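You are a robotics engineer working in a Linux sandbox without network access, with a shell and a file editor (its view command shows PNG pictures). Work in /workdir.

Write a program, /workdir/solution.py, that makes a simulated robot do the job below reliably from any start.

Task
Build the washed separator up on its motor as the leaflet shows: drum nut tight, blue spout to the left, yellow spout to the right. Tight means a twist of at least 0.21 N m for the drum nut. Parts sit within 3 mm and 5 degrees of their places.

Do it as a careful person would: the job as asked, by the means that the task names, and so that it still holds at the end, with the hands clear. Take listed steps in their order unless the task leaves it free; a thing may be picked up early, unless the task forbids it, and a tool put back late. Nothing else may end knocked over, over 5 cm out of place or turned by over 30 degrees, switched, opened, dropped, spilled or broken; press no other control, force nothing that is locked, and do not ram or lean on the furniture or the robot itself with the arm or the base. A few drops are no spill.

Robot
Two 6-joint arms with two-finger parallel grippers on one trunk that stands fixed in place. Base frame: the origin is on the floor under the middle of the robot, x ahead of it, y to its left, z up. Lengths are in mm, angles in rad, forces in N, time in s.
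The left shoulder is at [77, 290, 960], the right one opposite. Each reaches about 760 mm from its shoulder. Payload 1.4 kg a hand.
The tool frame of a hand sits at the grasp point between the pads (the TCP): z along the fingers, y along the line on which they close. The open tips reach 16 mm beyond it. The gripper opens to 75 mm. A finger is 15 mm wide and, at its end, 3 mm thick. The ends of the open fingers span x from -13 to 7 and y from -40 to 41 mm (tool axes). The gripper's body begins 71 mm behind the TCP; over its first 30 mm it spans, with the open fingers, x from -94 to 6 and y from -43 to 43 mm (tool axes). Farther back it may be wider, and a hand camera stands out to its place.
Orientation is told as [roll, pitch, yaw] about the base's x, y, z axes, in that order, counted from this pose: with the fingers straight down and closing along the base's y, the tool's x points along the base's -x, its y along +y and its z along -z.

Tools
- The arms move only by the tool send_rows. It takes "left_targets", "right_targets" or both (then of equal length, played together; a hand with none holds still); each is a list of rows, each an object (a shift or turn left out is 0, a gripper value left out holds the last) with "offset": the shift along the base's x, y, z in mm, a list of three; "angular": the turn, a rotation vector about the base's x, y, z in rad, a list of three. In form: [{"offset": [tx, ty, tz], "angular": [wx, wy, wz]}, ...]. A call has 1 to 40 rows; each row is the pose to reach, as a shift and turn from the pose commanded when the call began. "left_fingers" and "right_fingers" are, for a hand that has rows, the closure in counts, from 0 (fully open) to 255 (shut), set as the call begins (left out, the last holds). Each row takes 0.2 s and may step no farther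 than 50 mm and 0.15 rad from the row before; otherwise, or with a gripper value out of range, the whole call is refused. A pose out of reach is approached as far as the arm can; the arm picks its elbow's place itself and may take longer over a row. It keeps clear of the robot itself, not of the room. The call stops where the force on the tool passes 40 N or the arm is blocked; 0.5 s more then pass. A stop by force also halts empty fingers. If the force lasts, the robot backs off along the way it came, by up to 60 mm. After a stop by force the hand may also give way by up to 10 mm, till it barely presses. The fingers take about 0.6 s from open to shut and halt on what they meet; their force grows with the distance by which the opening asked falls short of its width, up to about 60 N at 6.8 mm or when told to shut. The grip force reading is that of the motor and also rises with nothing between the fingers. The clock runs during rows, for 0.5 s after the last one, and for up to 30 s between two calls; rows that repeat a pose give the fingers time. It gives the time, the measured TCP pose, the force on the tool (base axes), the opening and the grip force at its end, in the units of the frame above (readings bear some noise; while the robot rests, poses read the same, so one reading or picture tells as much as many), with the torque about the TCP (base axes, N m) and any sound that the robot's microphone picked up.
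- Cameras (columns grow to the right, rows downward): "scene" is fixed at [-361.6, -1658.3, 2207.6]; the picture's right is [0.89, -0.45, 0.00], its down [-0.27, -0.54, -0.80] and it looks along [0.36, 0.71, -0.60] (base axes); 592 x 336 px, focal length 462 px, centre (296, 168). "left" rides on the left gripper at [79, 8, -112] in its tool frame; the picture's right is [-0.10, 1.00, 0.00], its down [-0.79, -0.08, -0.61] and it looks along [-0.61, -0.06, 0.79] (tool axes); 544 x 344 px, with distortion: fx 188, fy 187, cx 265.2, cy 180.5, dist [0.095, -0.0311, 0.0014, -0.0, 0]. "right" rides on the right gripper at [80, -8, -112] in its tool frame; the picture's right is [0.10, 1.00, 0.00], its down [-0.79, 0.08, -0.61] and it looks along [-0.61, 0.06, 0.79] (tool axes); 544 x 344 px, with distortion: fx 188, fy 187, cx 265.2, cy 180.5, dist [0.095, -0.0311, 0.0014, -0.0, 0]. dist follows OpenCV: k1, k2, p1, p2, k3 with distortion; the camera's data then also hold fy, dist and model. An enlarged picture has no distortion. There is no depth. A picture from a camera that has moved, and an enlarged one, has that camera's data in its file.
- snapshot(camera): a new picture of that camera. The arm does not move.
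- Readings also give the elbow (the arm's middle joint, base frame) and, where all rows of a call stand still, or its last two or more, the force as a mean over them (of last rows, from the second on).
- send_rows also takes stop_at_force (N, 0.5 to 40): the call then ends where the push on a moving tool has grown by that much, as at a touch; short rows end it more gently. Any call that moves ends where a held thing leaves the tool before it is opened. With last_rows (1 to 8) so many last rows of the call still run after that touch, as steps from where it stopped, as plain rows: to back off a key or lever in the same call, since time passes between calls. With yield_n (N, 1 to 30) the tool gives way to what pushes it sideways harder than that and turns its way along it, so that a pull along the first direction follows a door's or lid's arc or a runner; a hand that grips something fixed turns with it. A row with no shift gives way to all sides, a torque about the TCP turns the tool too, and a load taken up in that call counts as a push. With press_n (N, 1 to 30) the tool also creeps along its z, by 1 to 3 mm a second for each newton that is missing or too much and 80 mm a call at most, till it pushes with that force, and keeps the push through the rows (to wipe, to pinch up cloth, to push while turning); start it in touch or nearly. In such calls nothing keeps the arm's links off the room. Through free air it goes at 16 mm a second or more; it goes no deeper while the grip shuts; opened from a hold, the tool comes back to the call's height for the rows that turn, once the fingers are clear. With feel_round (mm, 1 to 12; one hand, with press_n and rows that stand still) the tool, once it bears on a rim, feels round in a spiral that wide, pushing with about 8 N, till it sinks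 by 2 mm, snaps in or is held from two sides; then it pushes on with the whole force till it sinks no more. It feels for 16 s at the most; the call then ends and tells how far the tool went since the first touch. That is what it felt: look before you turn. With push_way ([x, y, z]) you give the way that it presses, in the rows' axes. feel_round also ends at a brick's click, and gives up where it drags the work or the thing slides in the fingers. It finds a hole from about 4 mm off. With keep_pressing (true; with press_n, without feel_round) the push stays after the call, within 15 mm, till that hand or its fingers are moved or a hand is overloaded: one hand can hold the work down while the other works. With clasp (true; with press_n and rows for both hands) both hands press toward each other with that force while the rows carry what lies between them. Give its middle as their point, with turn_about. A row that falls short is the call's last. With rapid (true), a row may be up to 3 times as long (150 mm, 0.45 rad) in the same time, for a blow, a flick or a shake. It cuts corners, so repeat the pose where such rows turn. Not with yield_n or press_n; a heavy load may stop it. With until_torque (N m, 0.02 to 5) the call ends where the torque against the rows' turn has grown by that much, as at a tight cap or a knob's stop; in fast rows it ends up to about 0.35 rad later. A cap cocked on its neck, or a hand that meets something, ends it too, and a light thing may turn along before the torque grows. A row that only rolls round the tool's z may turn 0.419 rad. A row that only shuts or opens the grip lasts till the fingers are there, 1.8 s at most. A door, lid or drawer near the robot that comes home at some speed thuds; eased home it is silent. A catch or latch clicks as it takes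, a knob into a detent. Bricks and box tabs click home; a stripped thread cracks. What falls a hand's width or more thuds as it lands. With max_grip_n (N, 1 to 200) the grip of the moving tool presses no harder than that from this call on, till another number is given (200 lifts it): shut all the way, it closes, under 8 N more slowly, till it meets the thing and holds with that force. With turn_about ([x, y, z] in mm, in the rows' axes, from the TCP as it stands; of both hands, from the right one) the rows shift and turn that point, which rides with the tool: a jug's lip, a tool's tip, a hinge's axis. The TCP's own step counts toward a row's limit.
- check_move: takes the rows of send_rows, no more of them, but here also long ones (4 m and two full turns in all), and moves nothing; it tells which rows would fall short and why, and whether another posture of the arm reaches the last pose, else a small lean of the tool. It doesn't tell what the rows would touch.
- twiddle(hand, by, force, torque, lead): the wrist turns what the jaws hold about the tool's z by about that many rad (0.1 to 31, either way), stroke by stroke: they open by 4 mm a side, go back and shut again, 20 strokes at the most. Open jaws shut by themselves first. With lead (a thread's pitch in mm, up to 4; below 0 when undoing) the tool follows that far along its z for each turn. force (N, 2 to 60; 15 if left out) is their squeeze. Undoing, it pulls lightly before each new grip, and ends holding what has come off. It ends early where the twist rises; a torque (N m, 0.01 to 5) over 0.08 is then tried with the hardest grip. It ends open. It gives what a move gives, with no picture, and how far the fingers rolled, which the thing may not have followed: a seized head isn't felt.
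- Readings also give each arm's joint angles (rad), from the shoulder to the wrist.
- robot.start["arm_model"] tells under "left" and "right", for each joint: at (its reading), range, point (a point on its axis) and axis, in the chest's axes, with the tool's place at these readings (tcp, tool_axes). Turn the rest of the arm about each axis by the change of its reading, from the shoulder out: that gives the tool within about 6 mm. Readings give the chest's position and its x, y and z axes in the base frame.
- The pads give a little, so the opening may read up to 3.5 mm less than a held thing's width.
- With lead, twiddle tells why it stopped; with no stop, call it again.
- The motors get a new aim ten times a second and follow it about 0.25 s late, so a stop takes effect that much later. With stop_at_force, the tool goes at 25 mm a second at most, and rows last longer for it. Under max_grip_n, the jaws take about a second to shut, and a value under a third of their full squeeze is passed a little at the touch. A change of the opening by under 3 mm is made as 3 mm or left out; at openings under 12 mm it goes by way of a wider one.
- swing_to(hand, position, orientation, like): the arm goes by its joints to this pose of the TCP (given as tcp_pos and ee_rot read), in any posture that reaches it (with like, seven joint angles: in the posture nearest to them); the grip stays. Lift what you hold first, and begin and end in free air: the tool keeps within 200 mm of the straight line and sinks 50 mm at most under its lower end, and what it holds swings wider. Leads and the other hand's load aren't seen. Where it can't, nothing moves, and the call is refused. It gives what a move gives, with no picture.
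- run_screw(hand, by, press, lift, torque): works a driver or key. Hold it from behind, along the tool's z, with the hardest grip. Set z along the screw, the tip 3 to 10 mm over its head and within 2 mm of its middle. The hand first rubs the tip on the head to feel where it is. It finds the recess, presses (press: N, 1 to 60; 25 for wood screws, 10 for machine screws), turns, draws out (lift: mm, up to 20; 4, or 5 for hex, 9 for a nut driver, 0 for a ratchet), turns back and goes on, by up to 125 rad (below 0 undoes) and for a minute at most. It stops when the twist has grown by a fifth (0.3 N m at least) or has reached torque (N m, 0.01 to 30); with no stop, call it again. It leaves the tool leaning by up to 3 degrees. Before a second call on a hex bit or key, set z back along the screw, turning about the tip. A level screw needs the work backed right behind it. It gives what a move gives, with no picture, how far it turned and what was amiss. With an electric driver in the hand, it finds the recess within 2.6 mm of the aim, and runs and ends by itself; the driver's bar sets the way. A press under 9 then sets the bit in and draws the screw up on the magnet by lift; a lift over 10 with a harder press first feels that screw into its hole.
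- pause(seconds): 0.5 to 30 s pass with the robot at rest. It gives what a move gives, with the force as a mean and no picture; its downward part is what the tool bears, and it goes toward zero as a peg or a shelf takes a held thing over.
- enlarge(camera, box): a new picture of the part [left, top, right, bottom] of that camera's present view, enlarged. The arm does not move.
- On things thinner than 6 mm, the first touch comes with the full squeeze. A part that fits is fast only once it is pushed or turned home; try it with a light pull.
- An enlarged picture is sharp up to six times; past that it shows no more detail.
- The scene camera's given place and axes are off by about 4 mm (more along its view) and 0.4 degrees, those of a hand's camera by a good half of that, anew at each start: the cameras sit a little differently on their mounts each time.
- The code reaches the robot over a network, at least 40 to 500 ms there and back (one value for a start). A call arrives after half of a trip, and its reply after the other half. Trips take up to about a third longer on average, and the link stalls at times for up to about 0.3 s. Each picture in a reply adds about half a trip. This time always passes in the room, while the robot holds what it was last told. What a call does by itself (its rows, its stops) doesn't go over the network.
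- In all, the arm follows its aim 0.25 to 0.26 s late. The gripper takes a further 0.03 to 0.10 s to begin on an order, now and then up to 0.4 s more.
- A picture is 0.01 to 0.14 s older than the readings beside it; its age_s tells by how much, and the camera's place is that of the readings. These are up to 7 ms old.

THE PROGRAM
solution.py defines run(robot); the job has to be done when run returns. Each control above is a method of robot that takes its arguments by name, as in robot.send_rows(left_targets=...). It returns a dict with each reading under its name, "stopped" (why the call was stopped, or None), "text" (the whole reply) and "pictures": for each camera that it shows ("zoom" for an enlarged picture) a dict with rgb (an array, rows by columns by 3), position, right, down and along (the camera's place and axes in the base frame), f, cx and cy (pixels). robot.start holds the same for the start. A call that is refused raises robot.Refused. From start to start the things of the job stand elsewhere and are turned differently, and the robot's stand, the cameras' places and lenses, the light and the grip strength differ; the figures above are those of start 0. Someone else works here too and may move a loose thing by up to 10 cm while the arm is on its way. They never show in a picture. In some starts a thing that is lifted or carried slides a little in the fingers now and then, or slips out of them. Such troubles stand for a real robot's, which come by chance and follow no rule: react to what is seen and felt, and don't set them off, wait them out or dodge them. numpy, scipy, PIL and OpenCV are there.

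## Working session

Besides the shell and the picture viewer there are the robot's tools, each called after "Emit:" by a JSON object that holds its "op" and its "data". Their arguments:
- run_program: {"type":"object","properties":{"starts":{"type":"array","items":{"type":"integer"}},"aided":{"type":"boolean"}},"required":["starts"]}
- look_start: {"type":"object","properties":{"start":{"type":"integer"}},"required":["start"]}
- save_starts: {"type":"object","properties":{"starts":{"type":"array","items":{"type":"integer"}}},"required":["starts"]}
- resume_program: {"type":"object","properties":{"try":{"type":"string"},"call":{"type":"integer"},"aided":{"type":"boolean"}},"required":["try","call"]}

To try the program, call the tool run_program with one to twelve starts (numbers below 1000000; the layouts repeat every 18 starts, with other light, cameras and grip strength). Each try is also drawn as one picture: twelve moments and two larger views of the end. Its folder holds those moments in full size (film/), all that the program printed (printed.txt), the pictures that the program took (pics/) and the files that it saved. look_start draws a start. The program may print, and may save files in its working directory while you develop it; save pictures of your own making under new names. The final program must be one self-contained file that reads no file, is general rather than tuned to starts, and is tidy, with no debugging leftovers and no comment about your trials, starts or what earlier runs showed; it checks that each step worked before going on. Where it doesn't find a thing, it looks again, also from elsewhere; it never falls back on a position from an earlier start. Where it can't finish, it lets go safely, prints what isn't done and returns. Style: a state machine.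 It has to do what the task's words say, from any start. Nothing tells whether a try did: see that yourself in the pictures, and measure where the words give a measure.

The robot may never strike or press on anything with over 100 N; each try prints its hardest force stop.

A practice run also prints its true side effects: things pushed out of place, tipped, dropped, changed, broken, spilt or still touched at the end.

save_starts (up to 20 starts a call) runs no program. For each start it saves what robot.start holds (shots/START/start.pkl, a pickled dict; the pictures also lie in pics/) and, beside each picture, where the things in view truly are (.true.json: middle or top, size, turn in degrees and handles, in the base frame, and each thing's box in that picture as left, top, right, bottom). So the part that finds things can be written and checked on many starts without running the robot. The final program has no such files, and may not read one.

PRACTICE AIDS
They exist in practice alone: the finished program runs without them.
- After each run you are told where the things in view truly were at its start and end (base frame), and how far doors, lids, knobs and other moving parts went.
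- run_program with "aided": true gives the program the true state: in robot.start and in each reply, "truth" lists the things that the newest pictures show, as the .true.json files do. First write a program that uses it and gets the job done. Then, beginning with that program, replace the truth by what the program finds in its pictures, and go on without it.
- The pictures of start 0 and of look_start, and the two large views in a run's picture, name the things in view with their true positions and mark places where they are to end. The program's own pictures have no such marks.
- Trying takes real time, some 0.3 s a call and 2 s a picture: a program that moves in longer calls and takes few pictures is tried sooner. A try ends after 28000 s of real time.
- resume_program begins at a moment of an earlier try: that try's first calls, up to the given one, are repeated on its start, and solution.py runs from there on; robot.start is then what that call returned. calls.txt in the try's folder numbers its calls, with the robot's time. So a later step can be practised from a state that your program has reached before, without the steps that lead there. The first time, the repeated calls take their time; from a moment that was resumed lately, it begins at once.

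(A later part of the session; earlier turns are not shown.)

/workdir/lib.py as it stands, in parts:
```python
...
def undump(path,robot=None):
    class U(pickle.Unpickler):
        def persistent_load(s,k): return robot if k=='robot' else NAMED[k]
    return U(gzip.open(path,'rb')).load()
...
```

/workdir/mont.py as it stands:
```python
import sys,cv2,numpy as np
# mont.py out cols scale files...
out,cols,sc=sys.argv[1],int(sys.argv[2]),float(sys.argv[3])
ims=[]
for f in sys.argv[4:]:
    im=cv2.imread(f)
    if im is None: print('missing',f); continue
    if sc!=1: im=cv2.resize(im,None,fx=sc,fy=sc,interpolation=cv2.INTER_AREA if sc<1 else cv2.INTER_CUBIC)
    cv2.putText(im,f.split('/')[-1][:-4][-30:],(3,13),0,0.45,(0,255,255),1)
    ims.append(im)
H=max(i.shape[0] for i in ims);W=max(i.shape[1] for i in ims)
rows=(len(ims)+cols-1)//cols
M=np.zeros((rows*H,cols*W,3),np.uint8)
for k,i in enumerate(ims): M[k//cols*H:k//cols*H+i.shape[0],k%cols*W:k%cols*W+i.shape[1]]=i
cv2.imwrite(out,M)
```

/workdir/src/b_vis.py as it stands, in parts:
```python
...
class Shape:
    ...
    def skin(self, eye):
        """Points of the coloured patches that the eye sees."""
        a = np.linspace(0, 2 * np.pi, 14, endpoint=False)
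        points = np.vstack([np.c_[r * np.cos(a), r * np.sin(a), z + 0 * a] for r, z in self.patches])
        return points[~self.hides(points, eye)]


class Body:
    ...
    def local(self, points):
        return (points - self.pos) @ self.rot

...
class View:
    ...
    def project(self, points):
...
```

```bash
cd /workdir && cut -c1-220 runs/009_start4/log.txt | head -120; ls runs/009_start4/v | tr '\n' ' '
```

```text
[1 2s]     send_rows r 9  -> [310.3, -467.9, 1032.3] F [-0.5, -0.3, 0.1] M [0.0, 0.02, 0.05] open 75.0 0.1  
[2 5s]     send_rows l 8 {'left_fingers': 0} -> [401.8, 111.6, 1011.3] F [1.5, -1.3, 1.0] M [0.01, 0.04, -0.02] open 75.0 0.1  
[3 5s]   fit MOTOR sup 0.53 col 0.77 n 62 at [ 496.2 -399.6  730.6] d [-2.8 -0.6  0.6] tilt [-1.5 -0.5] sd [3.2  9.54 4.37]
[3 5s]   fit MOTOR sup 0.48 col 0.69 n 82 at [ 327.3 -406.8  732. ] d [-3.7 -0.8  2. ] tilt [-1.2 -1.4] sd [1.52 6.53 2.93]
[3 5s]   fit MOTOR sup 0.51 col 0.60 n 106 at [610.2 197.7 729.4] d [-0.8 -5.3 -0.6] tilt [-1.7 -1.7] sd [3.19 1.7  2.15]
[3 5s]   fit MOTOR sup 0.58 col 0.56 n 73 at [ 499.1 -101.8  721.9] d [ 0.1 -3.8 -8.1] tilt [-1.7 -0. ] sd [2.22 3.16 2.92]
[3 5s]   fit MOTOR sup 0.53 col 0.71 n 106 at [597.2 221.1 730.9] d [ 0.2 -2.9  0.9] tilt [-1.2  1.2] sd [2.28 1.56 1.78]
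[3 5s]   fit MOTOR sup 0.57 col 0.71 n 57 at [ 481.2 -344.2  729.1] d [-3.8 -1.2 -0.9] tilt [-1.4 -1. ] sd [3.52 9.13 4.68]
[3 5s]   fit MOTOR sup 0.49 col 0.59 n 102 at [642.5 192.  705.4] d [ -3.5   3.  -24.6] tilt [-0.1  0.5] sd [3.68 1.65 2.56]
[3 5s]   fit MOTOR sup 0.55 col 0.66 n 71 at [ 511.8 -118.1  732.1] d [-1.2  0.9  2.1] tilt [-0.1  2.7] sd [2.07 3.16 2.48]
[3 5s]   fit MOTOR sup 0.57 col 0.66 n 101 at [565.1 201.  740. ] d [ 3.1 -2.  10. ] tilt [-3.5  0.4] sd [2.3  1.91 1.81]
[3 5s]   fit MOTOR sup 0.54 col 0.71 n 81 at [ 301.2 -356.5  732.1] d [-1.8  0.5  2.1] tilt [1.1 0.1] sd [1.54 5.98 3.06]
[3 5s]   fit MOTOR sup 0.71 col 0.85 n 25 at [ 605.4 -265.3  727.9] d [ 1.4  0.7 -2.1] tilt [-0.1  0.3] sd [4.8  9.88 7.23]
[3 5s]   fit MOTOR sup 0.49 col 0.68 n 99 at [682.3 185.5 729. ] d [ 1.3 -3.5 -1. ] tilt [ 2.3 -0.9] sd [3.76 1.8  2.17]
[3 5s]   fit MOTOR sup 0.57 col 0.63 n 112 at [553.6 230.1 733.1] d [-1.4 -0.9  3.1] tilt [-0.8  0.1] sd [1.88 1.69 1.65]
[3 5s]   fit MOTOR sup 0.53 col 0.65 n 48 at [ 491.1 -420.4  725.6] d [-0.9 -0.4 -4.4] tilt [ 0.4 -2.1] sd [ 3.25 11.97  5.86]
[4 5s]   fit MOTOR sup 0.29 col 0.68 n 359 at [602.9 202.1 756.3] d [ 0.7 -1.6  1.1] tilt [-11.8   6.3] sd [0.49 0.42 0.37]
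[5 5s]   fit MOTOR sup 0.33 col 0.65 n 311 at [597.3 182.1 759.3] d [ 0.3 -1.6  2.5] tilt [-9.9  3.6] sd [0.53 0.41 0.36]
[6 5s]   fit MOTOR sup 0.30 col 0.76 n 352 at [614.4 210.7 739.9] d [ 0.5 -1.4  0. ] tilt [-5.2  3.8] sd [0.54 0.4  0.43]
[7 9s]     send_rows l 5 {'left_fingers': 0} -> [282.4, 148.9, 990.1] F [0.0, -0.8, -0.4] M [0.0, 0.01, -0.01] open 75.0 0.1  
[8 9s]   fit MOTOR sup 0.50 col 0.73 n 73 at [ 293.5 -406.8  730.4] d [-2.5 -0.8  0.4] tilt [ 0.1 -3.2] sd [ 1.92 10.69  4.58]
[8 9s]   fit MOTOR sup 0.66 col 0.50 n 36 at [444.5 -75.8 733.8] d [1.5 1.2 3.8] tilt [ 0.3 -0.3] sd [6.04 5.34 8.04]
[8 9s]   fit MOTOR sup 0.65 col 0.52 n 37 at [471.4 -98.4 732.7] d [ 0.4 -0.4  2.7] tilt [-0.9  0.2] sd [5.7  5.46 7.61]
[8 9s]   fit MOTOR sup 0.57 col 0.67 n 46 at [ 308.6 -307.2  728.2] d [-1.4  0.8 -1.8] tilt [0.6 0.6] sd [ 2.5  10.55  5.46]
[8 9s]   fit MOTOR sup 0.34 col 0.83 n 79 at [ 298.  -342.7  730.4] d [-5.   0.3  0.4] tilt [-2.4 -0.6] sd [2.53 9.87 4.72]
[8 9s]   fit MOTOR sup 0.50 col 0.42 n 52 at [ 387.7 -393.5  744.1] d [ 0.7 -1.5 14.1] tilt [-0. -3.] sd [ 5.38 22.48  9.44]
[8 9s]   fit MOTOR sup 0.67 col 0.58 n 40 at [ 498.8 -125.2  732.9] d [-0.2  0.8  2.9] tilt [-0.2  0.5] sd [6.03 6.24 8.09]
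[8 9s]   fit MOTOR sup 0.46 col 0.82 n 46 at [ 323.4 -349.2  727. ] d [-0.6  0.8 -3. ] tilt [ 1.3 -0.7] sd [ 3.58 14.05  7.03]
[8 9s]   fit MOTOR sup 0.59 col 0.44 n 30 at [398.7 -57.9 725. ] d [-2.3 -1.9 -5. ] tilt [-1.3 -1.5] sd [5.09 4.26 8.24]
[8 9s]   fit MOTOR sup 0.19 col 0.72 n 87 at [730.  272.4 727.7] d [-0.  -0.6 -2.3] tilt [-0.3 -0.3] sd [11.51  7.32  9.47]
[8 9s]   fit MOTOR sup 0.52 col 0.59 n 42 at [ 514.9 -152.1  732.9] d [1.9 1.9 2.9] tilt [ 2.6 -0.5] sd [7.31 6.65 5.91]
[8 9s]   fit MOTOR sup 0.53 col 0.71 n 46 at [ 337.9 -391.3  732.1] d [-0.1  0.7  2.1] tilt [ 0.4 -0.1] sd [ 3.11 13.1   5.74]
[8 9s]   fit MOTOR sup 0.43 col 0.68 n 47 at [ 378.8 -398.9  726. ] d [-1.2  0.1 -4. ] tilt [ 0.6 -0.8] sd [ 3.62 24.14 11.44]
[8 9s]   fit MOTOR sup 0.33 col 0.79 n 83 at [ 295.9 -419.5  732.9] d [-0.1  0.5  2.9] tilt [-0.8 -0.5] sd [ 2.49 12.52  5.46]
[9 9s]   fit MOTOR sup 0.26 col 0.70 n 327 at [ 291.4 -407.   729.7] d [-2.  -0.3 -0.7] tilt [ 0.  -3.4] sd [0.33 1.9  0.81]
[10 9s]   fit MOTOR sup 0.25 col 0.88 n 303 at [ 336.9 -444.5  807. ] d [2.2 0.6 0.1] tilt [-9.3  6.2] sd [0.47 2.1  0.59]
[11 9s]   fit MOTOR sup 0.21 col 0.83 n 323 at [ 313.5 -352.1  751.8] d [1.  0.3 0.7] tilt [-5.1  0.6] sd [0.45 1.6  0.69]
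[12 14s]     send_rows l 11 {'left_fingers': 0} -> [310.2, 393.0, 992.9] F [-0.1, -0.1, -0.2] M [-0.03, 0.03, -0.01] open 75.0 0.0  
[13 14s]   fit MOTOR sup 0.68 col 0.64 n 61 at [560.7 209.  732. ] d [-1.3 -1.   2. ] tilt [-3.7 -0.7] sd [7.08 5.88 5.81]
[13 14s]   fit MOTOR sup 0.27 col 0.59 n 81 at [731.1  27.6 724.4] d [ 1.1 -0.4 -5.6] tilt [ 2.  -0.1] sd [6.74 4.66 4.55]
[13 14s]   fit MOTOR sup 0.73 col 0.58 n 60 at [594.  198.8 728.2] d [-3.  -4.2 -1.8] tilt [-7.3  0.1] sd [5.59 4.81 4.45]
[13 14s]   fit MOTOR sup 0.56 col 0.41 n 94 at [404.5 327.4 706.6] d [ -3.5  -1.6 -23.4] tilt [3.  1.4] sd [2.38 2.26 2.58]
[13 14s]   fit MOTOR sup 0.70 col 0.64 n 59 at [533.7 209.1 729.9] d [-0.3 -0.9 -0.1] tilt [0.2 1.9] sd [5.56 5.33 5.25]
[13 14s]   fit MOTOR sup 0.31 col 0.67 n 88 at [701.3  35.6 729. ] d [-0.7  0.6 -1. ] tilt [-0.6  1.1] sd [4.54 4.22 3.26]
[13 14s]   fit MOTOR sup 0.48 col 0.32 n 52 at [587.8 227.7 728.6] d [-2.2 -3.3 -1.4] tilt [ 0.3 -3. ] sd [7.06 6.78 6.66]
[13 14s]   fit MOTOR sup 0.57 col 0.42 n 97 at [414.4 331.9 716.3] d [ -0.6   2.9 -13.7] tilt [2.2 1.3] sd [2.15 2.04 2.24]
[13 14s]   fit MOTOR sup 0.65 col 0.59 n 56 at [512.4 216.8 733.6] d [-0.6 -0.2  3.6] tilt [1.5 0.4] sd [5.26 5.42 5.49]
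[13 14s]   fit MOTOR sup 0.37 col 0.72 n 85 at [694.2  37.1 712.8] d [ -0.8   2.1 -17.2] tilt [-0.6  0.7] sd [5.15 4.24 3.65]
[13 14s]   fit MOTOR sup 0.50 col 0.39 n 57 at [612.2 218.3 726.3] d [ 1.2  1.3 -3.7] tilt [ 1.4 -1.9] sd [6.66 5.04 5.09]
[13 14s]   fit MOTOR sup 0.55 col 0.47 n 97 at [422.3 338.9 723.1] d [ 0.3  2.9 -6.9] tilt [ 2.6 -0.1] sd [2.29 2.17 2.42]
[13 14s]   fit MOTOR sup 0.68 col 0.52 n 53 at [498.6 216.7 726.4] d [-0.4 -0.3 -3.6] tilt [3.4 0.3] sd [4.81 5.89 5.83]
[13 14s]   fit MOTOR sup 0.32 col 0.67 n 86 at [665.1  44.6 715.2] d [ -1.9   2.6 -14.8] tilt [-1.3  1.9] sd [5.   4.98 3.97]
[14 14s]   fit MOTOR sup 0.33 col 0.84 n 328 at [378.1 319.2 705.9] d [ 0.3  0.9 -2.5] tilt [10.   3.6] sd [0.61 0.57 0.74]
[15 14s]   fit MOTOR sup 0.31 col 0.82 n 324 at [370.4 320.3 710. ] d [ 2.2  1.4 -1.1] tilt [13.   3.1] sd [0.8  0.56 0.86]
[16 14s]   fit MOTOR sup 0.33 col 0.81 n 328 at [384.7 320.9 697.3] d [-1.   0.4 -5.4] tilt [8.4 2.6] sd [0.69 0.57 0.78]
[17 18s]     send_rows l 6 {'left_fingers': 0} -> [430.6, 455.9, 1013.0] F [-0.9, -0.9, -0.1] M [0.04, 0.04, 0.01] open 75.0 0.1  
[18 18s]   fit MOTOR sup 0.47 col 0.60 n 117 at [584.1 244.6 734.3] d [ 1.1 -0.4  4.3] tilt [-3.1  0.6] sd [1.72 1.84 1.43]
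[18 18s]   fit MOTOR sup 0.51 col 0.33 n 103 at [673.3 179.8 723.2] d [-0.7 -2.2 -6.8] tilt [ 1.5 -2.4] sd [3.23 2.44 2.17]
[18 18s]   fit MOTOR sup 0.54 col 0.62 n 115 at [608.6 235.6 730.2] d [-2.4 -2.4  0.2] tilt [0.5 3.3] sd [1.95 1.68 1.44]
[18 18s]   fit MOTOR sup 0.48 col 0.36 n 102 at [700.3 182.5 727.5] d [-1.7 -6.5 -2.5] tilt [-0.6 -1.5] sd [4.01 2.54 2.31]
[18 18s]   fit MOTOR sup 0.57 col 0.68 n 118 at [556.  220.  734.1] d [1.  3.  4.1] tilt [-0.6  0.4] sd [1.45 1.8  1.45]
[18 18s]   fit MOTOR sup 0.29 col 0.59 n 62 at [742.6 299.6 727.8] d [-1.4 -1.4 -2.2] tilt [ 1.  -0.1] sd [8.03 4.45 9.99]
[18 18s]   fit MOTOR sup 0.53 col 0.71 n 113 at [635.7 236.  729. ] d [-3.3 -2.  -1. ] tilt [-0.6  3.4] sd [2.22 1.72 1.48]
[18 18s]   fit MOTOR sup 0.43 col 0.31 n 97 at [734.9 183.4 728.7] d [-2.1 -5.6 -1.3] tilt [-1.5 -0.8] sd [4.09 2.45 2.2 ]
[18 18s]   fit MOTOR sup 0.59 col 0.68 n 118 at [541.6 212.8 731.6] d [0.6 2.8 1.6] tilt [0.7 0.3] sd [1.41 1.73 1.44]
[18 18s]   fit MOTOR sup 0.29 col 0.68 n 66 at [716.  288.7 728. ] d [-0.   1.7 -2. ] tilt [1.1 0.1] sd [ 7.3   4.78 10.44]
[18 18s]   fit MOTOR sup 0.48 col 0.66 n 110 at [665.2 233.1 729.8] d [-1.8  2.1 -0.2] tilt [0.8 0.8] sd [2.66 1.75 1.59]
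[18 18s]   fit MOTOR sup 0.43 col 0.54 n 127 at [597.3 240.4 729.8] d [ 0.3  2.4 -0.2] tilt [ 1.5 -0.3] sd [2.33 1.93 1.76]
[18 18s]   fit MOTOR sup 0.48 col 0.64 n 120 at [531.6 208.5 733.6] d [-2.4 -1.5  3.6] tilt [0.1 0.4] sd [1.38 1.81 1.51]
[18 18s]   fit MOTOR sup 0.45 col 0.38 n 72 at [653.  92. 727.] d [-0.  1. -3.] tilt [-0.7 -1.8] sd [3.82 3.99 4.24]
[19 18s]   fit MOTOR sup 0.32 col 0.80 n 338 at [580.  228.6 738.3] d [2.6 0.7 2.7] tilt [-6.8 -3. ] sd [0.5  0.52 0.42]
[20 18s]   fit MOTOR sup 0.32 col 0.82 n 335 at [574.2 227.9 737.2] d [0.4 0.4 0.7] tilt [-4.4 -1.5] sd [0.48 0.56 0.45]
[21 18s]   fit MOTOR sup 0.28 col 0.82 n 341 at [589.4 228.  726. ] d [-0.9  0.1  0.6] tilt [5.1 6.2] sd [0.54 0.52 0.45]
[22 22s]     send_rows l 7 {'left_fingers': 0} -> [479.3, 276.4, 984.6] F [-1.6, 0.1, -0.8] M [0.0, 0.0, 0.0] open 75.0 0.0  
[23 22s]   fit MOTOR sup 0.55 col 0.75 n 96 at [603.9 224.2 731.5] d [-0.1  0.2  1.5] tilt [-0.5  2. ] sd [1.85 1.68 1.59]
[23 22s]   fit MOTOR sup 0.78 col 0.78 n 56 at [ 509.9 -143.   724. ] d [-3.1 -3.  -6. ] tilt [ 2.9 -3.9] sd [3.03 4.61 3.09]
[23 22s]   fit MOTOR sup 0.78 col 0.83 n 55 at [ 528.5 -155.7  724.9] d [ 1.5 -1.7 -5.1] tilt [ 0.9 -2. ] sd [4.08 5.05 3.62]
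[23 22s]   fit MOTOR sup 0.56 col 0.51 n 101 at [598.5 219.4 724.2] d [ 1.5  2.4 -5.8] tilt [0.8 1.5] sd [2.67 1.78 2.04]
[23 22s]   fit MOTOR sup 0.60 col 0.50 n 102 at [580.2 228.3 728.9] d [-2.8 -2.7 -1.1] tilt [-3.8 -0.4] sd [1.83 1.75 1.59]
[23 22s]   fit MOTOR sup 0.71 col 0.72 n 58 at [ 494.4 -134.4  721.8] d [-4.6 -1.4 -8.2] tilt [ 3.7 -4.7] sd [2.19 3.79 2.57]
[23 22s]   fit MOTOR sup 0.82 col 0.83 n 55 at [ 547.4 -161.8  728.8] d [-0.6 -0.8 -1.2] tilt [-2.5 -1.3] sd [4.22 5.05 3.32]
[23 22s]   fit MOTOR sup 0.53 col 0.71 n 81 at [674.3 205.1 729.6] d [ 0.3  2.1 -0.4] tilt [1.8 0.8] sd [3.62 1.88 2.31]
[23 22s]   fit MOTOR sup 0.57 col 0.57 n 103 at [561.6 230.9 733.2] d [-0.4 -0.1  3.2] tilt [-1.5 -0.2] sd [1.49 1.64 1.42]
[23 22s]   fit MOTOR sup 0.43 col 0.66 n 93 at [455.9 -34.3 732.2] d [-1.1  0.7  2.2] tilt [2.6 1.8] sd [1.17 2.12 1.62]
[23 22s]   fit MOTOR sup 0.77 col 1.00 n 53 at [ 569.1 -180.9  729.8] d [ 0.1  1.1 -0.2] tilt [-4.2  0.3] sd [5.02 5.61 3.46]
[23 22s]   fit MOTOR sup 0.68 col 1.00 n 49 at [ 602.7 -258.3  700.2] d [ -1.3   0.7 -29.8] tilt [0.7 1.6] sd [6.55 8.63 4.82]
[23 22s]   fit MOTOR sup 0.54 col 0.60 n 99 at [549.  228.7 725.3] d [ 1.   4.7 -4.7] tilt [0.4 1.1] sd [1.65 2.14 1.6 ]
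[23 22s]   fit MOTOR sup 0.41 col 0.58 n 61 at [ 486.1 -124.1  728.6] d [ 1.1  1.9 -1.4] tilt [ 0.7 -2. ] sd [1.85 3.88 2.72]
[24 22s]   fit MOTOR sup 0.37 col 0.72 n 325 at [598.8 226.7 742.1] d [ 1.2 -0.7  5.3] tilt [-7.7 -1. ] sd [0.41 0.47 0.32]
[25 22s]   fit MOTOR sup 0.37 col 0.69 n 325 at [593.3 228.6 753.4] d [-2.1 -0.7  5.9] tilt [-8.5 -0.9] sd [0.38 0.46 0.3 ]
[26 22s]   fit MOTOR sup 0.39 col 0.68 n 332 at [579.7 220.4 718.6] d [-0.6  0.2  2.4] tilt [4.4 0.4] sd [0.73 0.47 0.56]
[27 28s]     send_rows l 11 {'left_fingers': 0} -> [267.6, 5.7, 1000.9] F [0.2, -0.3, -0.3] M [-0.02, 0.02, 0.02] open 75.0 0.1  
[28 28s]   fit MOTOR sup 0.53 col 0.68 n 33 at [ 582.8 -272.1  726.7] d [-0.2  0.9 -3.3] tilt [-0.  -0.5] sd [ 7.75 10.25  9.26]
[28 28s]   fit MOTOR sup 0.76 col 0.81 n 34 at [ 532.4 -177.4  731.5] d [5.4 4.6 1.5] tilt [2.6 1.3] sd [6.22 9.29 7.03]
[28 28s]   fit MOTOR sup 0.59 col 0.83 n 37 at [ 570.1 -223.4  732.9] d [1.1 0.6 2.9] tilt [0.3 0.5] sd [ 7.08 10.65  6.83]
[28 28s]   fit MOTOR sup 0.52 col 0.67 n 41 at [ 603.3 -321.9  729.7] d [-0.7  0.1 -0.3] tilt [-0.4 -0.7] sd [ 9.14 12.37  7.82]
[28 28s]   fit MOTOR sup 0.50 col 0.73 n 33 at [ 542.8 -242.8  732.5] d [1.8 2.2 2.5] tilt [0.5 1.7] sd [6.32 8.24 8.86]
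[28 28s]   fit MOTOR sup 0.55 col 0.31 n 71 at [617.3 179.7 722.4] d [-0.7 -2.3 -7.6] tilt [-2.7  1.2] sd [4.2  1.75 3.27]
[28 28s]   fit MOTOR sup 0.65 col 1.00 n 34 at [ 613.5 -263.8  733. ] d [2.5 2.2 3. ] tilt [-1.1  2.2] sd [ 9.18 12.85  7.55]
[28 28s]   fit MOTOR sup 0.58 col 0.68 n 34 at [ 673.9 -378.7  732.9] d [-0.1 -0.7  2.9] tilt [-1.3  0.7] sd [12.62 15.9   8.61]
[28 28s]   fit MOTOR sup 0.28 col 0.53 n 73 at [722.5 -26.4 727.9] d [-0.5  1.6 -2.1] tilt [1.4 0.5] sd [9.84 3.28 7.13]
[28 28s]   fit MOTOR sup 0.55 col 0.67 n 32 at [ 518.7 -217.   726.6] d [-1.3 -0.  -3.4] tilt [-0.  -0.3] sd [5.96 7.68 8.44]
[28 28s]   fit MOTOR sup 0.62 col 1.00 n 31 at [ 652.5 -307.9  730. ] d [-0.5  0.1  0. ] tilt [1.3 0.4] sd [11.08 14.71  7.78]
[28 28s]   fit MOTOR sup 0.66 col 0.88 n 27 at [ 717.2 -370.1  730.3] d [1.2 0.9 0.3] tilt [ 0.3 -0.7] sd [13.88 19.22  8.97]
[28 28s]   fit MOTOR sup 0.38 col 0.47 n 81 at [735.5  93.5 716.7] d [ -1.5  -4.5 -13.3] tilt [ 0.6 -1.7] sd [5.15 1.95 4.22]
[28 28s]   fit MOTOR sup 0.30 col 0.48 n 73 at [693.7 -13.7 721.9] d [-1.3  0.3 -8.1] tilt [-0.   0.4] sd [6.58 2.64 4.5 ]
[29 28s]   fit MOTOR sup 0.32 col 0.75 n 221 at [627.3 161.5 729.6] d [-1.  -2.9  2.1] tilt [-5.1  5.5] sd [1.07 0.55 0.94]
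[30 28s]   fit MOTOR sup 0.22 col 0.89 n 310 at [766.7  49.6 765.6] d [-0.4 -0.9  0.7] tilt [-5.8  9.1] sd [1.27 0.46 0.9 ]
[31 28s]   fit MOTOR sup 0.66 col 1.00 n 151 at [ 536.2 -174.   730.9] d [ 3.8  3.3 -0.6] tilt [ 1.8 -1.3] sd [1.47 1.83 1.39]
[32 32s]     send_rows l 9  -> [447.5, -122.3, 944.2] F [0.6, -0.7, 0.6] M [0.05, -0.01, 0.01] open 75.0 0.0  
[33 32s]   fit MOTOR sup 0.60 col 0.97 n 336 at [ 537.  -194.3  741. ] d [-2.3 -6.2 -5.8] tilt [ 0.3 -0.2] sd [0.5  0.33 0.25]
[34 34s]     send_rows l 5  -> [479.1, -117.7, 929.3] F [-0.6, -0.6, -0.3] M [-0.01, 0.04, 0.0] open 75.0 0.1  
[35 34s]   fit MOTOR sup 0.62 col 1.00 n 343 at [ 543.  -198.5  741.2] d [ 5.3 -2.3 -3.9] tilt [-0.3  0.1] sd [0.4  0.33 0.21]
[36 36s]     send_rows l 6  -> [513.0, -80.6, 920.9] F [0.8, 0.0, -0.6] M [0.0, 0.04, 0.05] open 75.0 0.1  
[37 36s]   fit MOTOR sup 0.64 col 0.94 n 348 at [ 545.6 -196.9  736.4] d [ 4.7 -0.5 -6.5] tilt [-0.2 -0.5] sd [0.26 0.38 0.18]
[38 39s]     send_rows l 7 {'left_fingers': 133} -> [469.9, -109.4, 890.4] F [0.5, 0.0, -0.2] M [0.01, 0.03, -0.01] open 36.0 0.1  
[40 44s]     send_rows l 19  -> [308.2, 468.5, 1031.1] F [0.1, 0.0, 0.5] M [-0.02, 0.02, 0.02] open 36.0 0.1  
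[41 47s]     send_rows r 12 {'right_fingers': 0} -> [401.4, -108.3, 1012.9] F [-0.3, 0.4, 1.0] M [0.01, 0.01, -0.01] open 75.0 0.1  
[42 47s]   fit MOTOR sup 0.93 col 1.00 n 113 at [ 561.  -196.8  736.9] d [-1.  -0.8  2.1] tilt [-2.   1.3] sd [1.21 0.84 0.97]
[42 47s]   fit MOTOR sup 0.69 col 0.48 n 51 at [625.1 153.1 736. ] d [ 0.1 -0.9  1.3] tilt [-2.4 -2.2] sd [8.56 5.12 5.55]
0003.jpg 0003.pkl 0004.jpg 0004.pkl 0005.jpg 0005.pkl 0006.jpg 0006.pkl 0008.jpg 0008.pkl 0009.jpg 0009.pkl 0010.jpg 0010.pkl 0011.jpg 0011.pkl 0013.jpg 0013.pkl 0014.jpg 0014.pkl 0015.jpg 0015.pkl 0016.jpg 0016.pkl 0018.jpg 0018.pkl 0019.jpg 0019.pkl 0020.jpg 0020.pkl 0021.jpg 0021.pkl 0023.jpg 0023.pkl 0024.jpg 0024.pkl 0025.jpg 0025.pkl 0026.jpg 0026.pkl 0028.jpg 0028.pkl 0029.jpg 0029.pkl 0030.jpg 0030.pkl 0031.jpg 0031.pkl 0033.jpg 0033.pkl 0035.jpg 0035.pkl 0037.jpg 0037.pkl 0039.jpg 0039.pkl 0042.jpg 0042.pkl 0043.jpg 0043.pkl 0045.jpg 0045.pkl 0047.jpg 0047.pkl 0049.jpg 0049.pkl 0051.jpg 0051.pkl 0053.jpg 0053.pkl 0054.jpg 0054.pkl 0055.jpg 0055.pkl 0056.jpg 0056.pkl 0057.jpg 0057.pkl 0058.jpg 0058.pkl 0059.jpg 0059.pkl 0060.jpg 0060.pkl 0061.jpg 0061.pkl 0062.jpg 0062.pkl 0063.jpg 0063.pkl 0065.jpg 0065.pkl 0066.jpg 0066.pkl 0067.jpg 0067.pkl 0068.jpg 0068.pkl 0069.jpg 0069.pkl 0070.jpg 0070.pkl 0072.jpg 0072.pkl 0073.jpg 0073.pkl 0074.jpg 0074.pkl 0075.jpg 0075.pkl 0076.jpg 0076.pkl 0078.jpg 0078.pkl 0079.jpg 0079.pkl 0080.jpg 0080.pkl 0083.jpg 0083.pkl 0084.jpg 0084.pkl 
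```

View /workdir/start0/pics/000_scene.png

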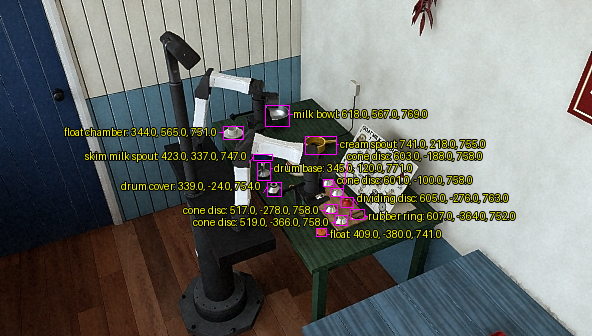

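```bash
cd /workdir && python3 mont.py v/a.png 3 1 runs/009_start4/v/00{03,23,28,31,33,35,37,39,42,43,45,51}.jpg; grep -v "^\[42\|^\[[0-3][0-9] \|^\[[0-9] " runs/009_start4/log.txt | cut -c1-200
```

```text
[40 44s]     send_rows l 19  -> [308.2, 468.5, 1031.1] F [0.1, 0.0, 0.5] M [-0.02, 0.02, 0.02] open 36.0 0.1  
[41 47s]     send_rows r 12 {'right_fingers': 0} -> [401.4, -108.3, 1012.9] F [-0.3, 0.4, 1.0] M [0.01, 0.01, -0.01] open 75.0 0.1  
[43 47s]   fit MOTOR sup 0.97 col 1.00 n 287 at [ 559.  -196.   738.5] d [-2.   0.7  1.6] tilt [-1.6  1. ] sd [0.47 0.26 0.29]
[44 51s]     send_rows r 7  -> [522.8, -235.8, 967.8] F [-4.0, -0.1, -0.3] M [-0.03, -0.03, 0.01] open 75.0 0.1  
[45 51s]   fit MOTOR sup 0.94 col 1.00 n 306 at [ 542.1 -197.9  730.9] d [-3.9 -3.4 -2.9] tilt [-0.   0.5] sd [0.19 0.19 0.18]
[46 54s]     send_rows r 10  -> [455.0, -222.8, 920.1] F [0.8, -0.3, 0.5] M [0.01, 0.02, 0.05] open 75.0 0.0  
[47 54s]   fit MOTOR sup 0.98 col 1.00 n 345 at [ 543.3 -195.6  732.9] d [0.  0.7 0.4] tilt [ 0.1 -0. ] sd [0.17 0.13 0.1 ]
[48 57s]     send_rows r 9  -> [503.5, -188.6, 954.7] F [-1.5, 0.0, -0.4] M [-0.02, 0.01, 0.02] open 75.0 0.0  
[49 57s]   fit MOTOR sup 0.94 col 1.00 n 311 at [ 544.6 -196.4  732. ] d [ 0.9 -0.5 -0.8] tilt [0.  0.1] sd [0.16 0.19 0.16]
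[50 59s]     send_rows r 8 {'right_fingers': 133} -> [485.5, -215.0, 888.4] F [1.3, 1.5, 0.3] M [0.01, 0.01, -0.04] open 36.0 0.0  
[52 62s]     send_rows r 7 {'right_fingers': 0} -> [405.3, -114.5, 1010.3] F [-0.7, -0.7, -1.2] M [0.0, 0.06, 0.02] open 75.0 0.1  
[54 62s]   fit SKIM_SPOUT sup 0.99 col 1.00 n 310 at [384.   28.9 731.8] d [-0.2 -0.5  1.2] tilt [-0.1 -0.2] sd [0.11 0.24 0.32]
[55 62s]   fit CREAM_SPOUT sup 0.99 col 0.93 n 379 at [546.8  -9.8 731.1] d [-0.6 -0.4  1.1] tilt [ 0.  -0.1] sd [0.2  0.15 0.23]
[56 62s]   fit BOWL sup 0.71 col 1.00 n 186 at [641.4 194.2 730.8] d [-1.9  3.4 -0. ] tilt [-0.3  0.1] sd [1.75 1.45 1.29]
[57 62s]   fit CHAMBER sup 0.99 col 1.00 n 358 at [450.6 319.4 730.6] d [ 0.1  0.4 -0.7] tilt [ 0. -0.] sd [0.13 0.45 0.3 ]
[58 62s]   fit BASE sup 0.93 col 1.00 n 322 at [ 394.6 -187.3  731.1] d [-0.5 -0.1  1.4] tilt [0. 0.] sd [0.08 0.04 0.26]
[59 62s]   fit DISC sup 0.93 col 0.85 n 221 at [ 526.1 -330.9  751.8] d [-0.4  0.5  1.1] tilt [0. 0.] sd [0.24 0.19 0.38]
[60 62s]   fit DISC sup 0.91 col 0.96 n 221 at [ 613.9 -338.8  751. ] d [-1.2  0.8  1.5] tilt [ 0.1 -0. ] sd [0.41 0.24 0.46]
[61 62s]   fit DISC sup 0.82 col 0.92 n 238 at [ 605.8 -426.1  751.4] d [-0.8  0.9  0.9] tilt [ 0.2 -0.2] sd [0.36 0.32 0.41]
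[62 62s]   fit DISC sup 0.52 col 0.83 n 152 at [ 779.  -269.1  745.1] d [-1.2 -0.7 -4.6] tilt [1.1 1. ] sd [1.98 0.5  1.52]
[63 62s]   fit DISC sup 0.30 col 0.91 n 172 at [ 756.8 -345.   749.2] d [-0.7  0.4  0.1] tilt [-0.1  0.1] sd [3.34 1.35 2.46]
[64 70s]     send_rows r 5 {'right_fingers': 0} -> [285.4, -150.4, 991.3] F [0.9, 0.8, 0.1] M [-0.04, -0.04, -0.02] open 75.0 0.0  
[66 70s]   fit PLUG sup 0.94 col 0.93 n 159 at [ 402.7 -427.9  733.7] d [ 0.7 -1.4 -1.6] tilt [0.1 0.3] sd [0.6  0.8  0.66]
[67 70s]   fit COVER sup 0.94 col 1.00 n 324 at [ 358.4 -298.1  730.9] d [-0.1  0.1  1.4] tilt [0. 0.] sd [0.11 0.09 0.24]
[68 70s]   fit DISC sup 0.80 col 0.96 n 230 at [ 517.1 -418.5  751.3] d [-0.5  0.4  0.8] tilt [ 0.2 -0.2] sd [0.4  0.31 0.47]
[69 70s]   fit DISC sup 0.49 col 0.73 n 116 at [ 747.4 -445.1  757.5] d [ 4.3 -2.8  7.6] tilt [0.5 0.1] sd [3.01 1.28 2.03]
[70 70s]   fit DISC sup 0.65 col 0.83 n 144 at [ 777.9 -268.5  745.6] d [-1.5 -0.8 -3.5] tilt [0.8 0.6] sd [2.01 0.28 1.26]
[71 76s]     send_rows r 11 {'right_fingers': 0} -> [309.7, -397.7, 985.9] F [1.0, 0.1, -0.8] M [-0.01, -0.01, 0.0] open 75.0 0.1  
[73 76s]   fit DIVIDER sup 0.95 col 0.96 n 167 at [ 598.5 -519.   752.8] d [ 0.1 -0.6  2.4] tilt [-0.5  0.6] sd [0.79 0.32 0.73]
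[74 76s]   fit FLOAT sup 0.85 col 0.28 n 131 at [ 339.1 -685.3  728. ] d [ 0.9 -1.4 -2.6] tilt [0.3 0.2] sd [0.26 0.82 0.94]
[75 76s]   fit DISC sup 0.91 col 0.96 n 145 at [ 509.1 -508.8  751.4] d [-1.2  0.4  1.8] tilt [0.1 0.2] sd [0.65 0.32 0.8 ]
[76 76s]   fit NUT sup 0.85 col 1.00 n 127 at [ 328.  -451.7  728.8] d [ 0.3 -0.5 -1.1] tilt [ 0.1 -0.2] sd [0.74 0.67 2.07]
[77 80s]     send_rows r 6 {'right_fingers': 0} -> [428.7, -460.7, 1009.8] F [-1.8, 1.0, -0.6] M [0.01, -0.03, 0.01] open 75.0 0.1  
[79 80s]   fit FLOAT sup 0.77 col 0.23 n 198 at [ 339.1 -684.6  727.7] d [ 0.3 -0.6 -1.8] tilt [0.  0.1] sd [0.04 0.38 0.49]
[80 80s]   fit RING sup 1.00 col 1.00 n 230 at [ 590.1 -604.2  750.2] d [-0.  -0.3  0.1] tilt [0.  0.1] sd [0.46 0.32 0.6 ]
[81 84s]     send_rows r 6  -> [306.8, -476.6, 1028.2] F [0.2, 0.2, 0.5] M [0.04, 0.0, 0.0] open 75.0 0.1  
[82 87s]     send_rows l 12 {'left_fingers': 0} -> [404.2, 118.8, 1012.8] F [-2.2, 0.5, -0.6] M [-0.01, -0.02, 0.0] open 75.0 0.1  
[84 87s]   fit FLOAT sup 0.53 col 0.04 n 81 at [ 334.1 -635.7  737.9] d [-1.6 -4.   6.8] tilt [ 0.5 -0.2] sd [0.55 9.81 4.66]
```

View /workdir/v/a.png

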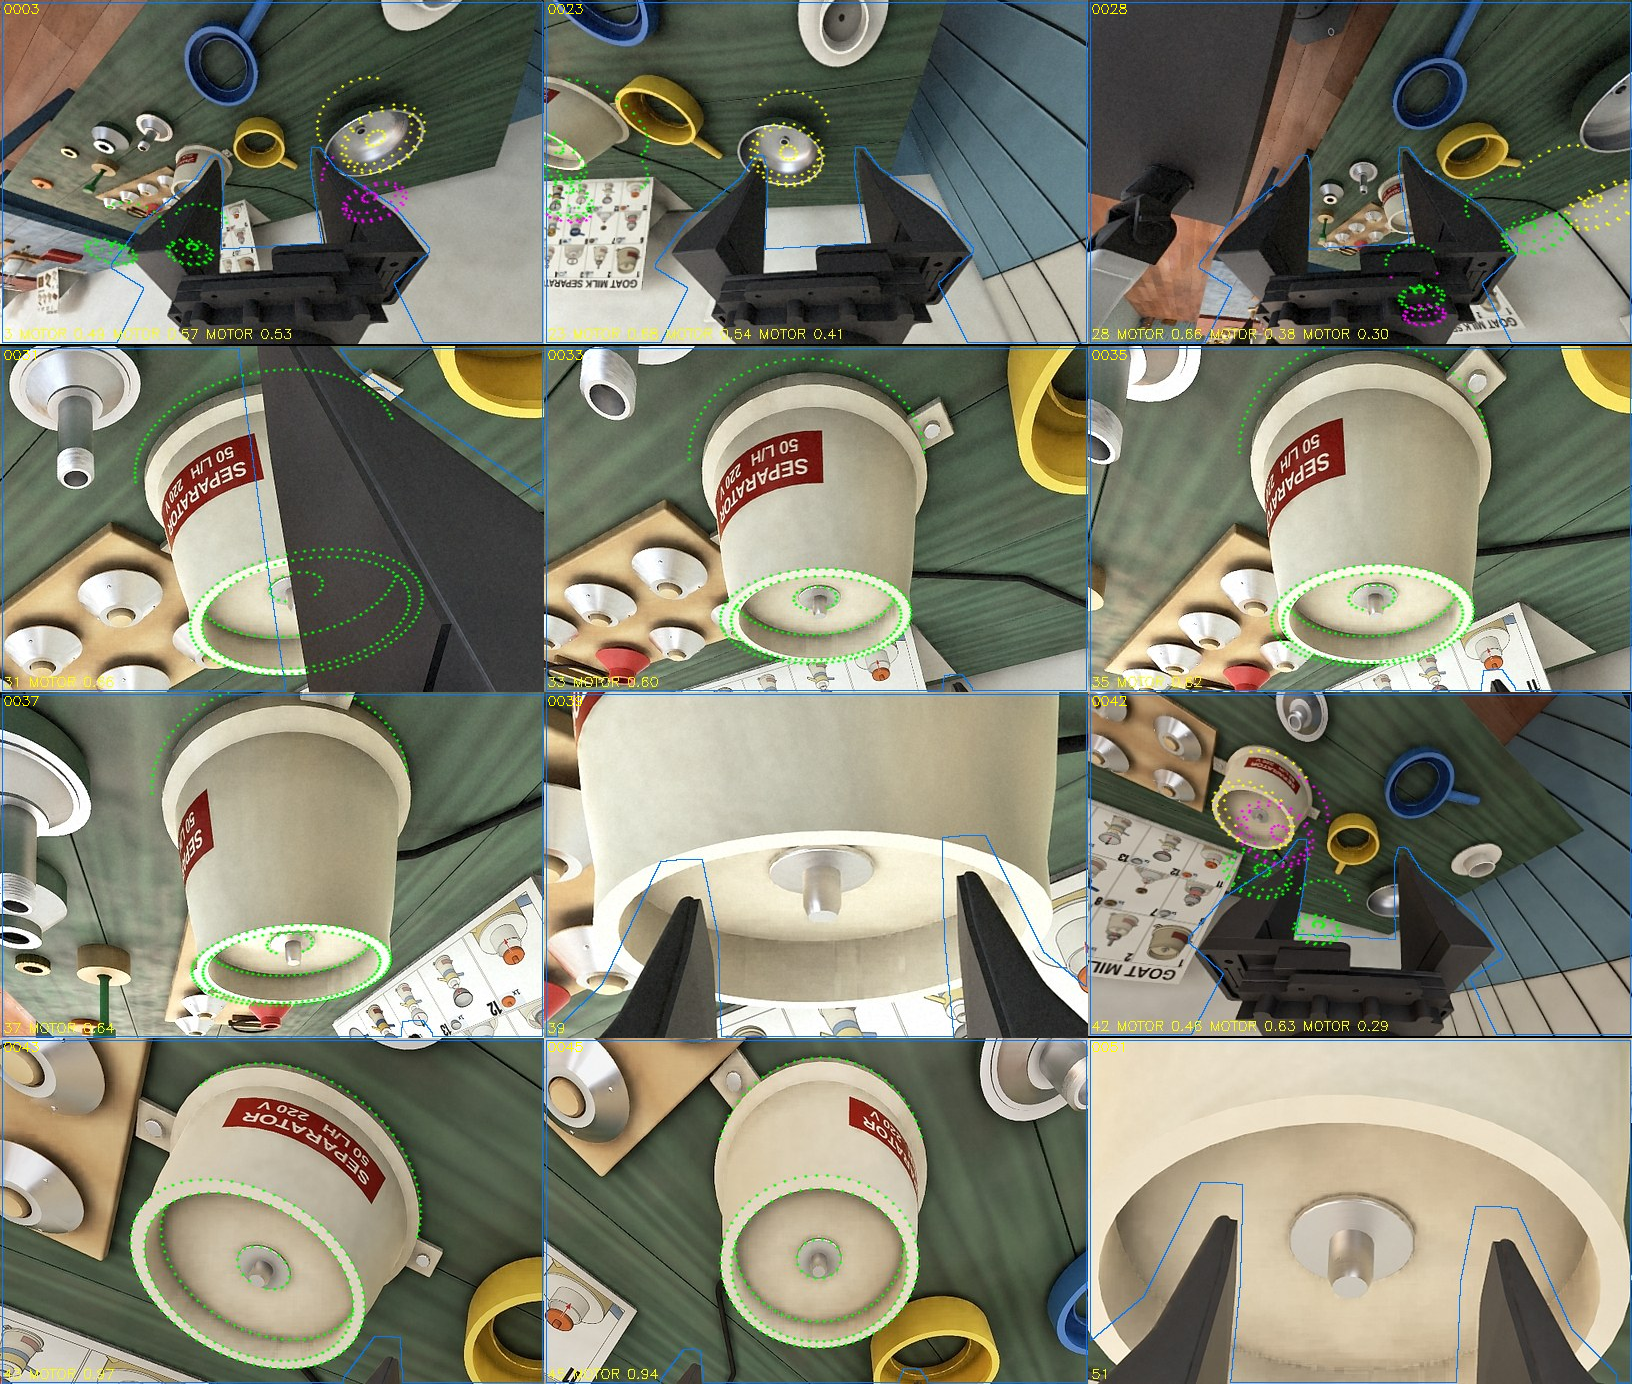

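```bash
cd /workdir && python3 mont.py v/b.png 3 0.8 runs/009_start4/v/00{56,62,70,74,79,76}.jpg; python3 -c "
exec(open('lib.py').read())
for n in (74,79):
    v,f=undump(f'runs/009_start4/v/00{n}.pkl'); f=f[0][0]
    p=v.project(f.pos+f.shape.skin(f.local(v.eye)))
    print(v.at(cv2.cvtColor(v.image/255,cv2.COLOR_RGB2HSV),p)[::3].T)
"
```

```text
[[28.7  28.74 30.6  33.64 31.41 26.89 26.16 29.32 26.42]
 [ 0.73  0.73  0.66  0.63  0.68  0.74  0.77  0.67  0.72]
 [ 0.97  0.97  0.98  0.99  0.98  0.94  0.92  0.97  0.93]]
[[28.99 28.3  30.21 31.32 31.07 26.07 25.89 27.92 27.33]
 [ 0.71  0.68  0.65  0.65  0.66  0.7   0.73  0.66  0.69]
 [ 0.96  0.96  0.98  0.98  0.98  0.93  0.91  0.96  0.95]]
```

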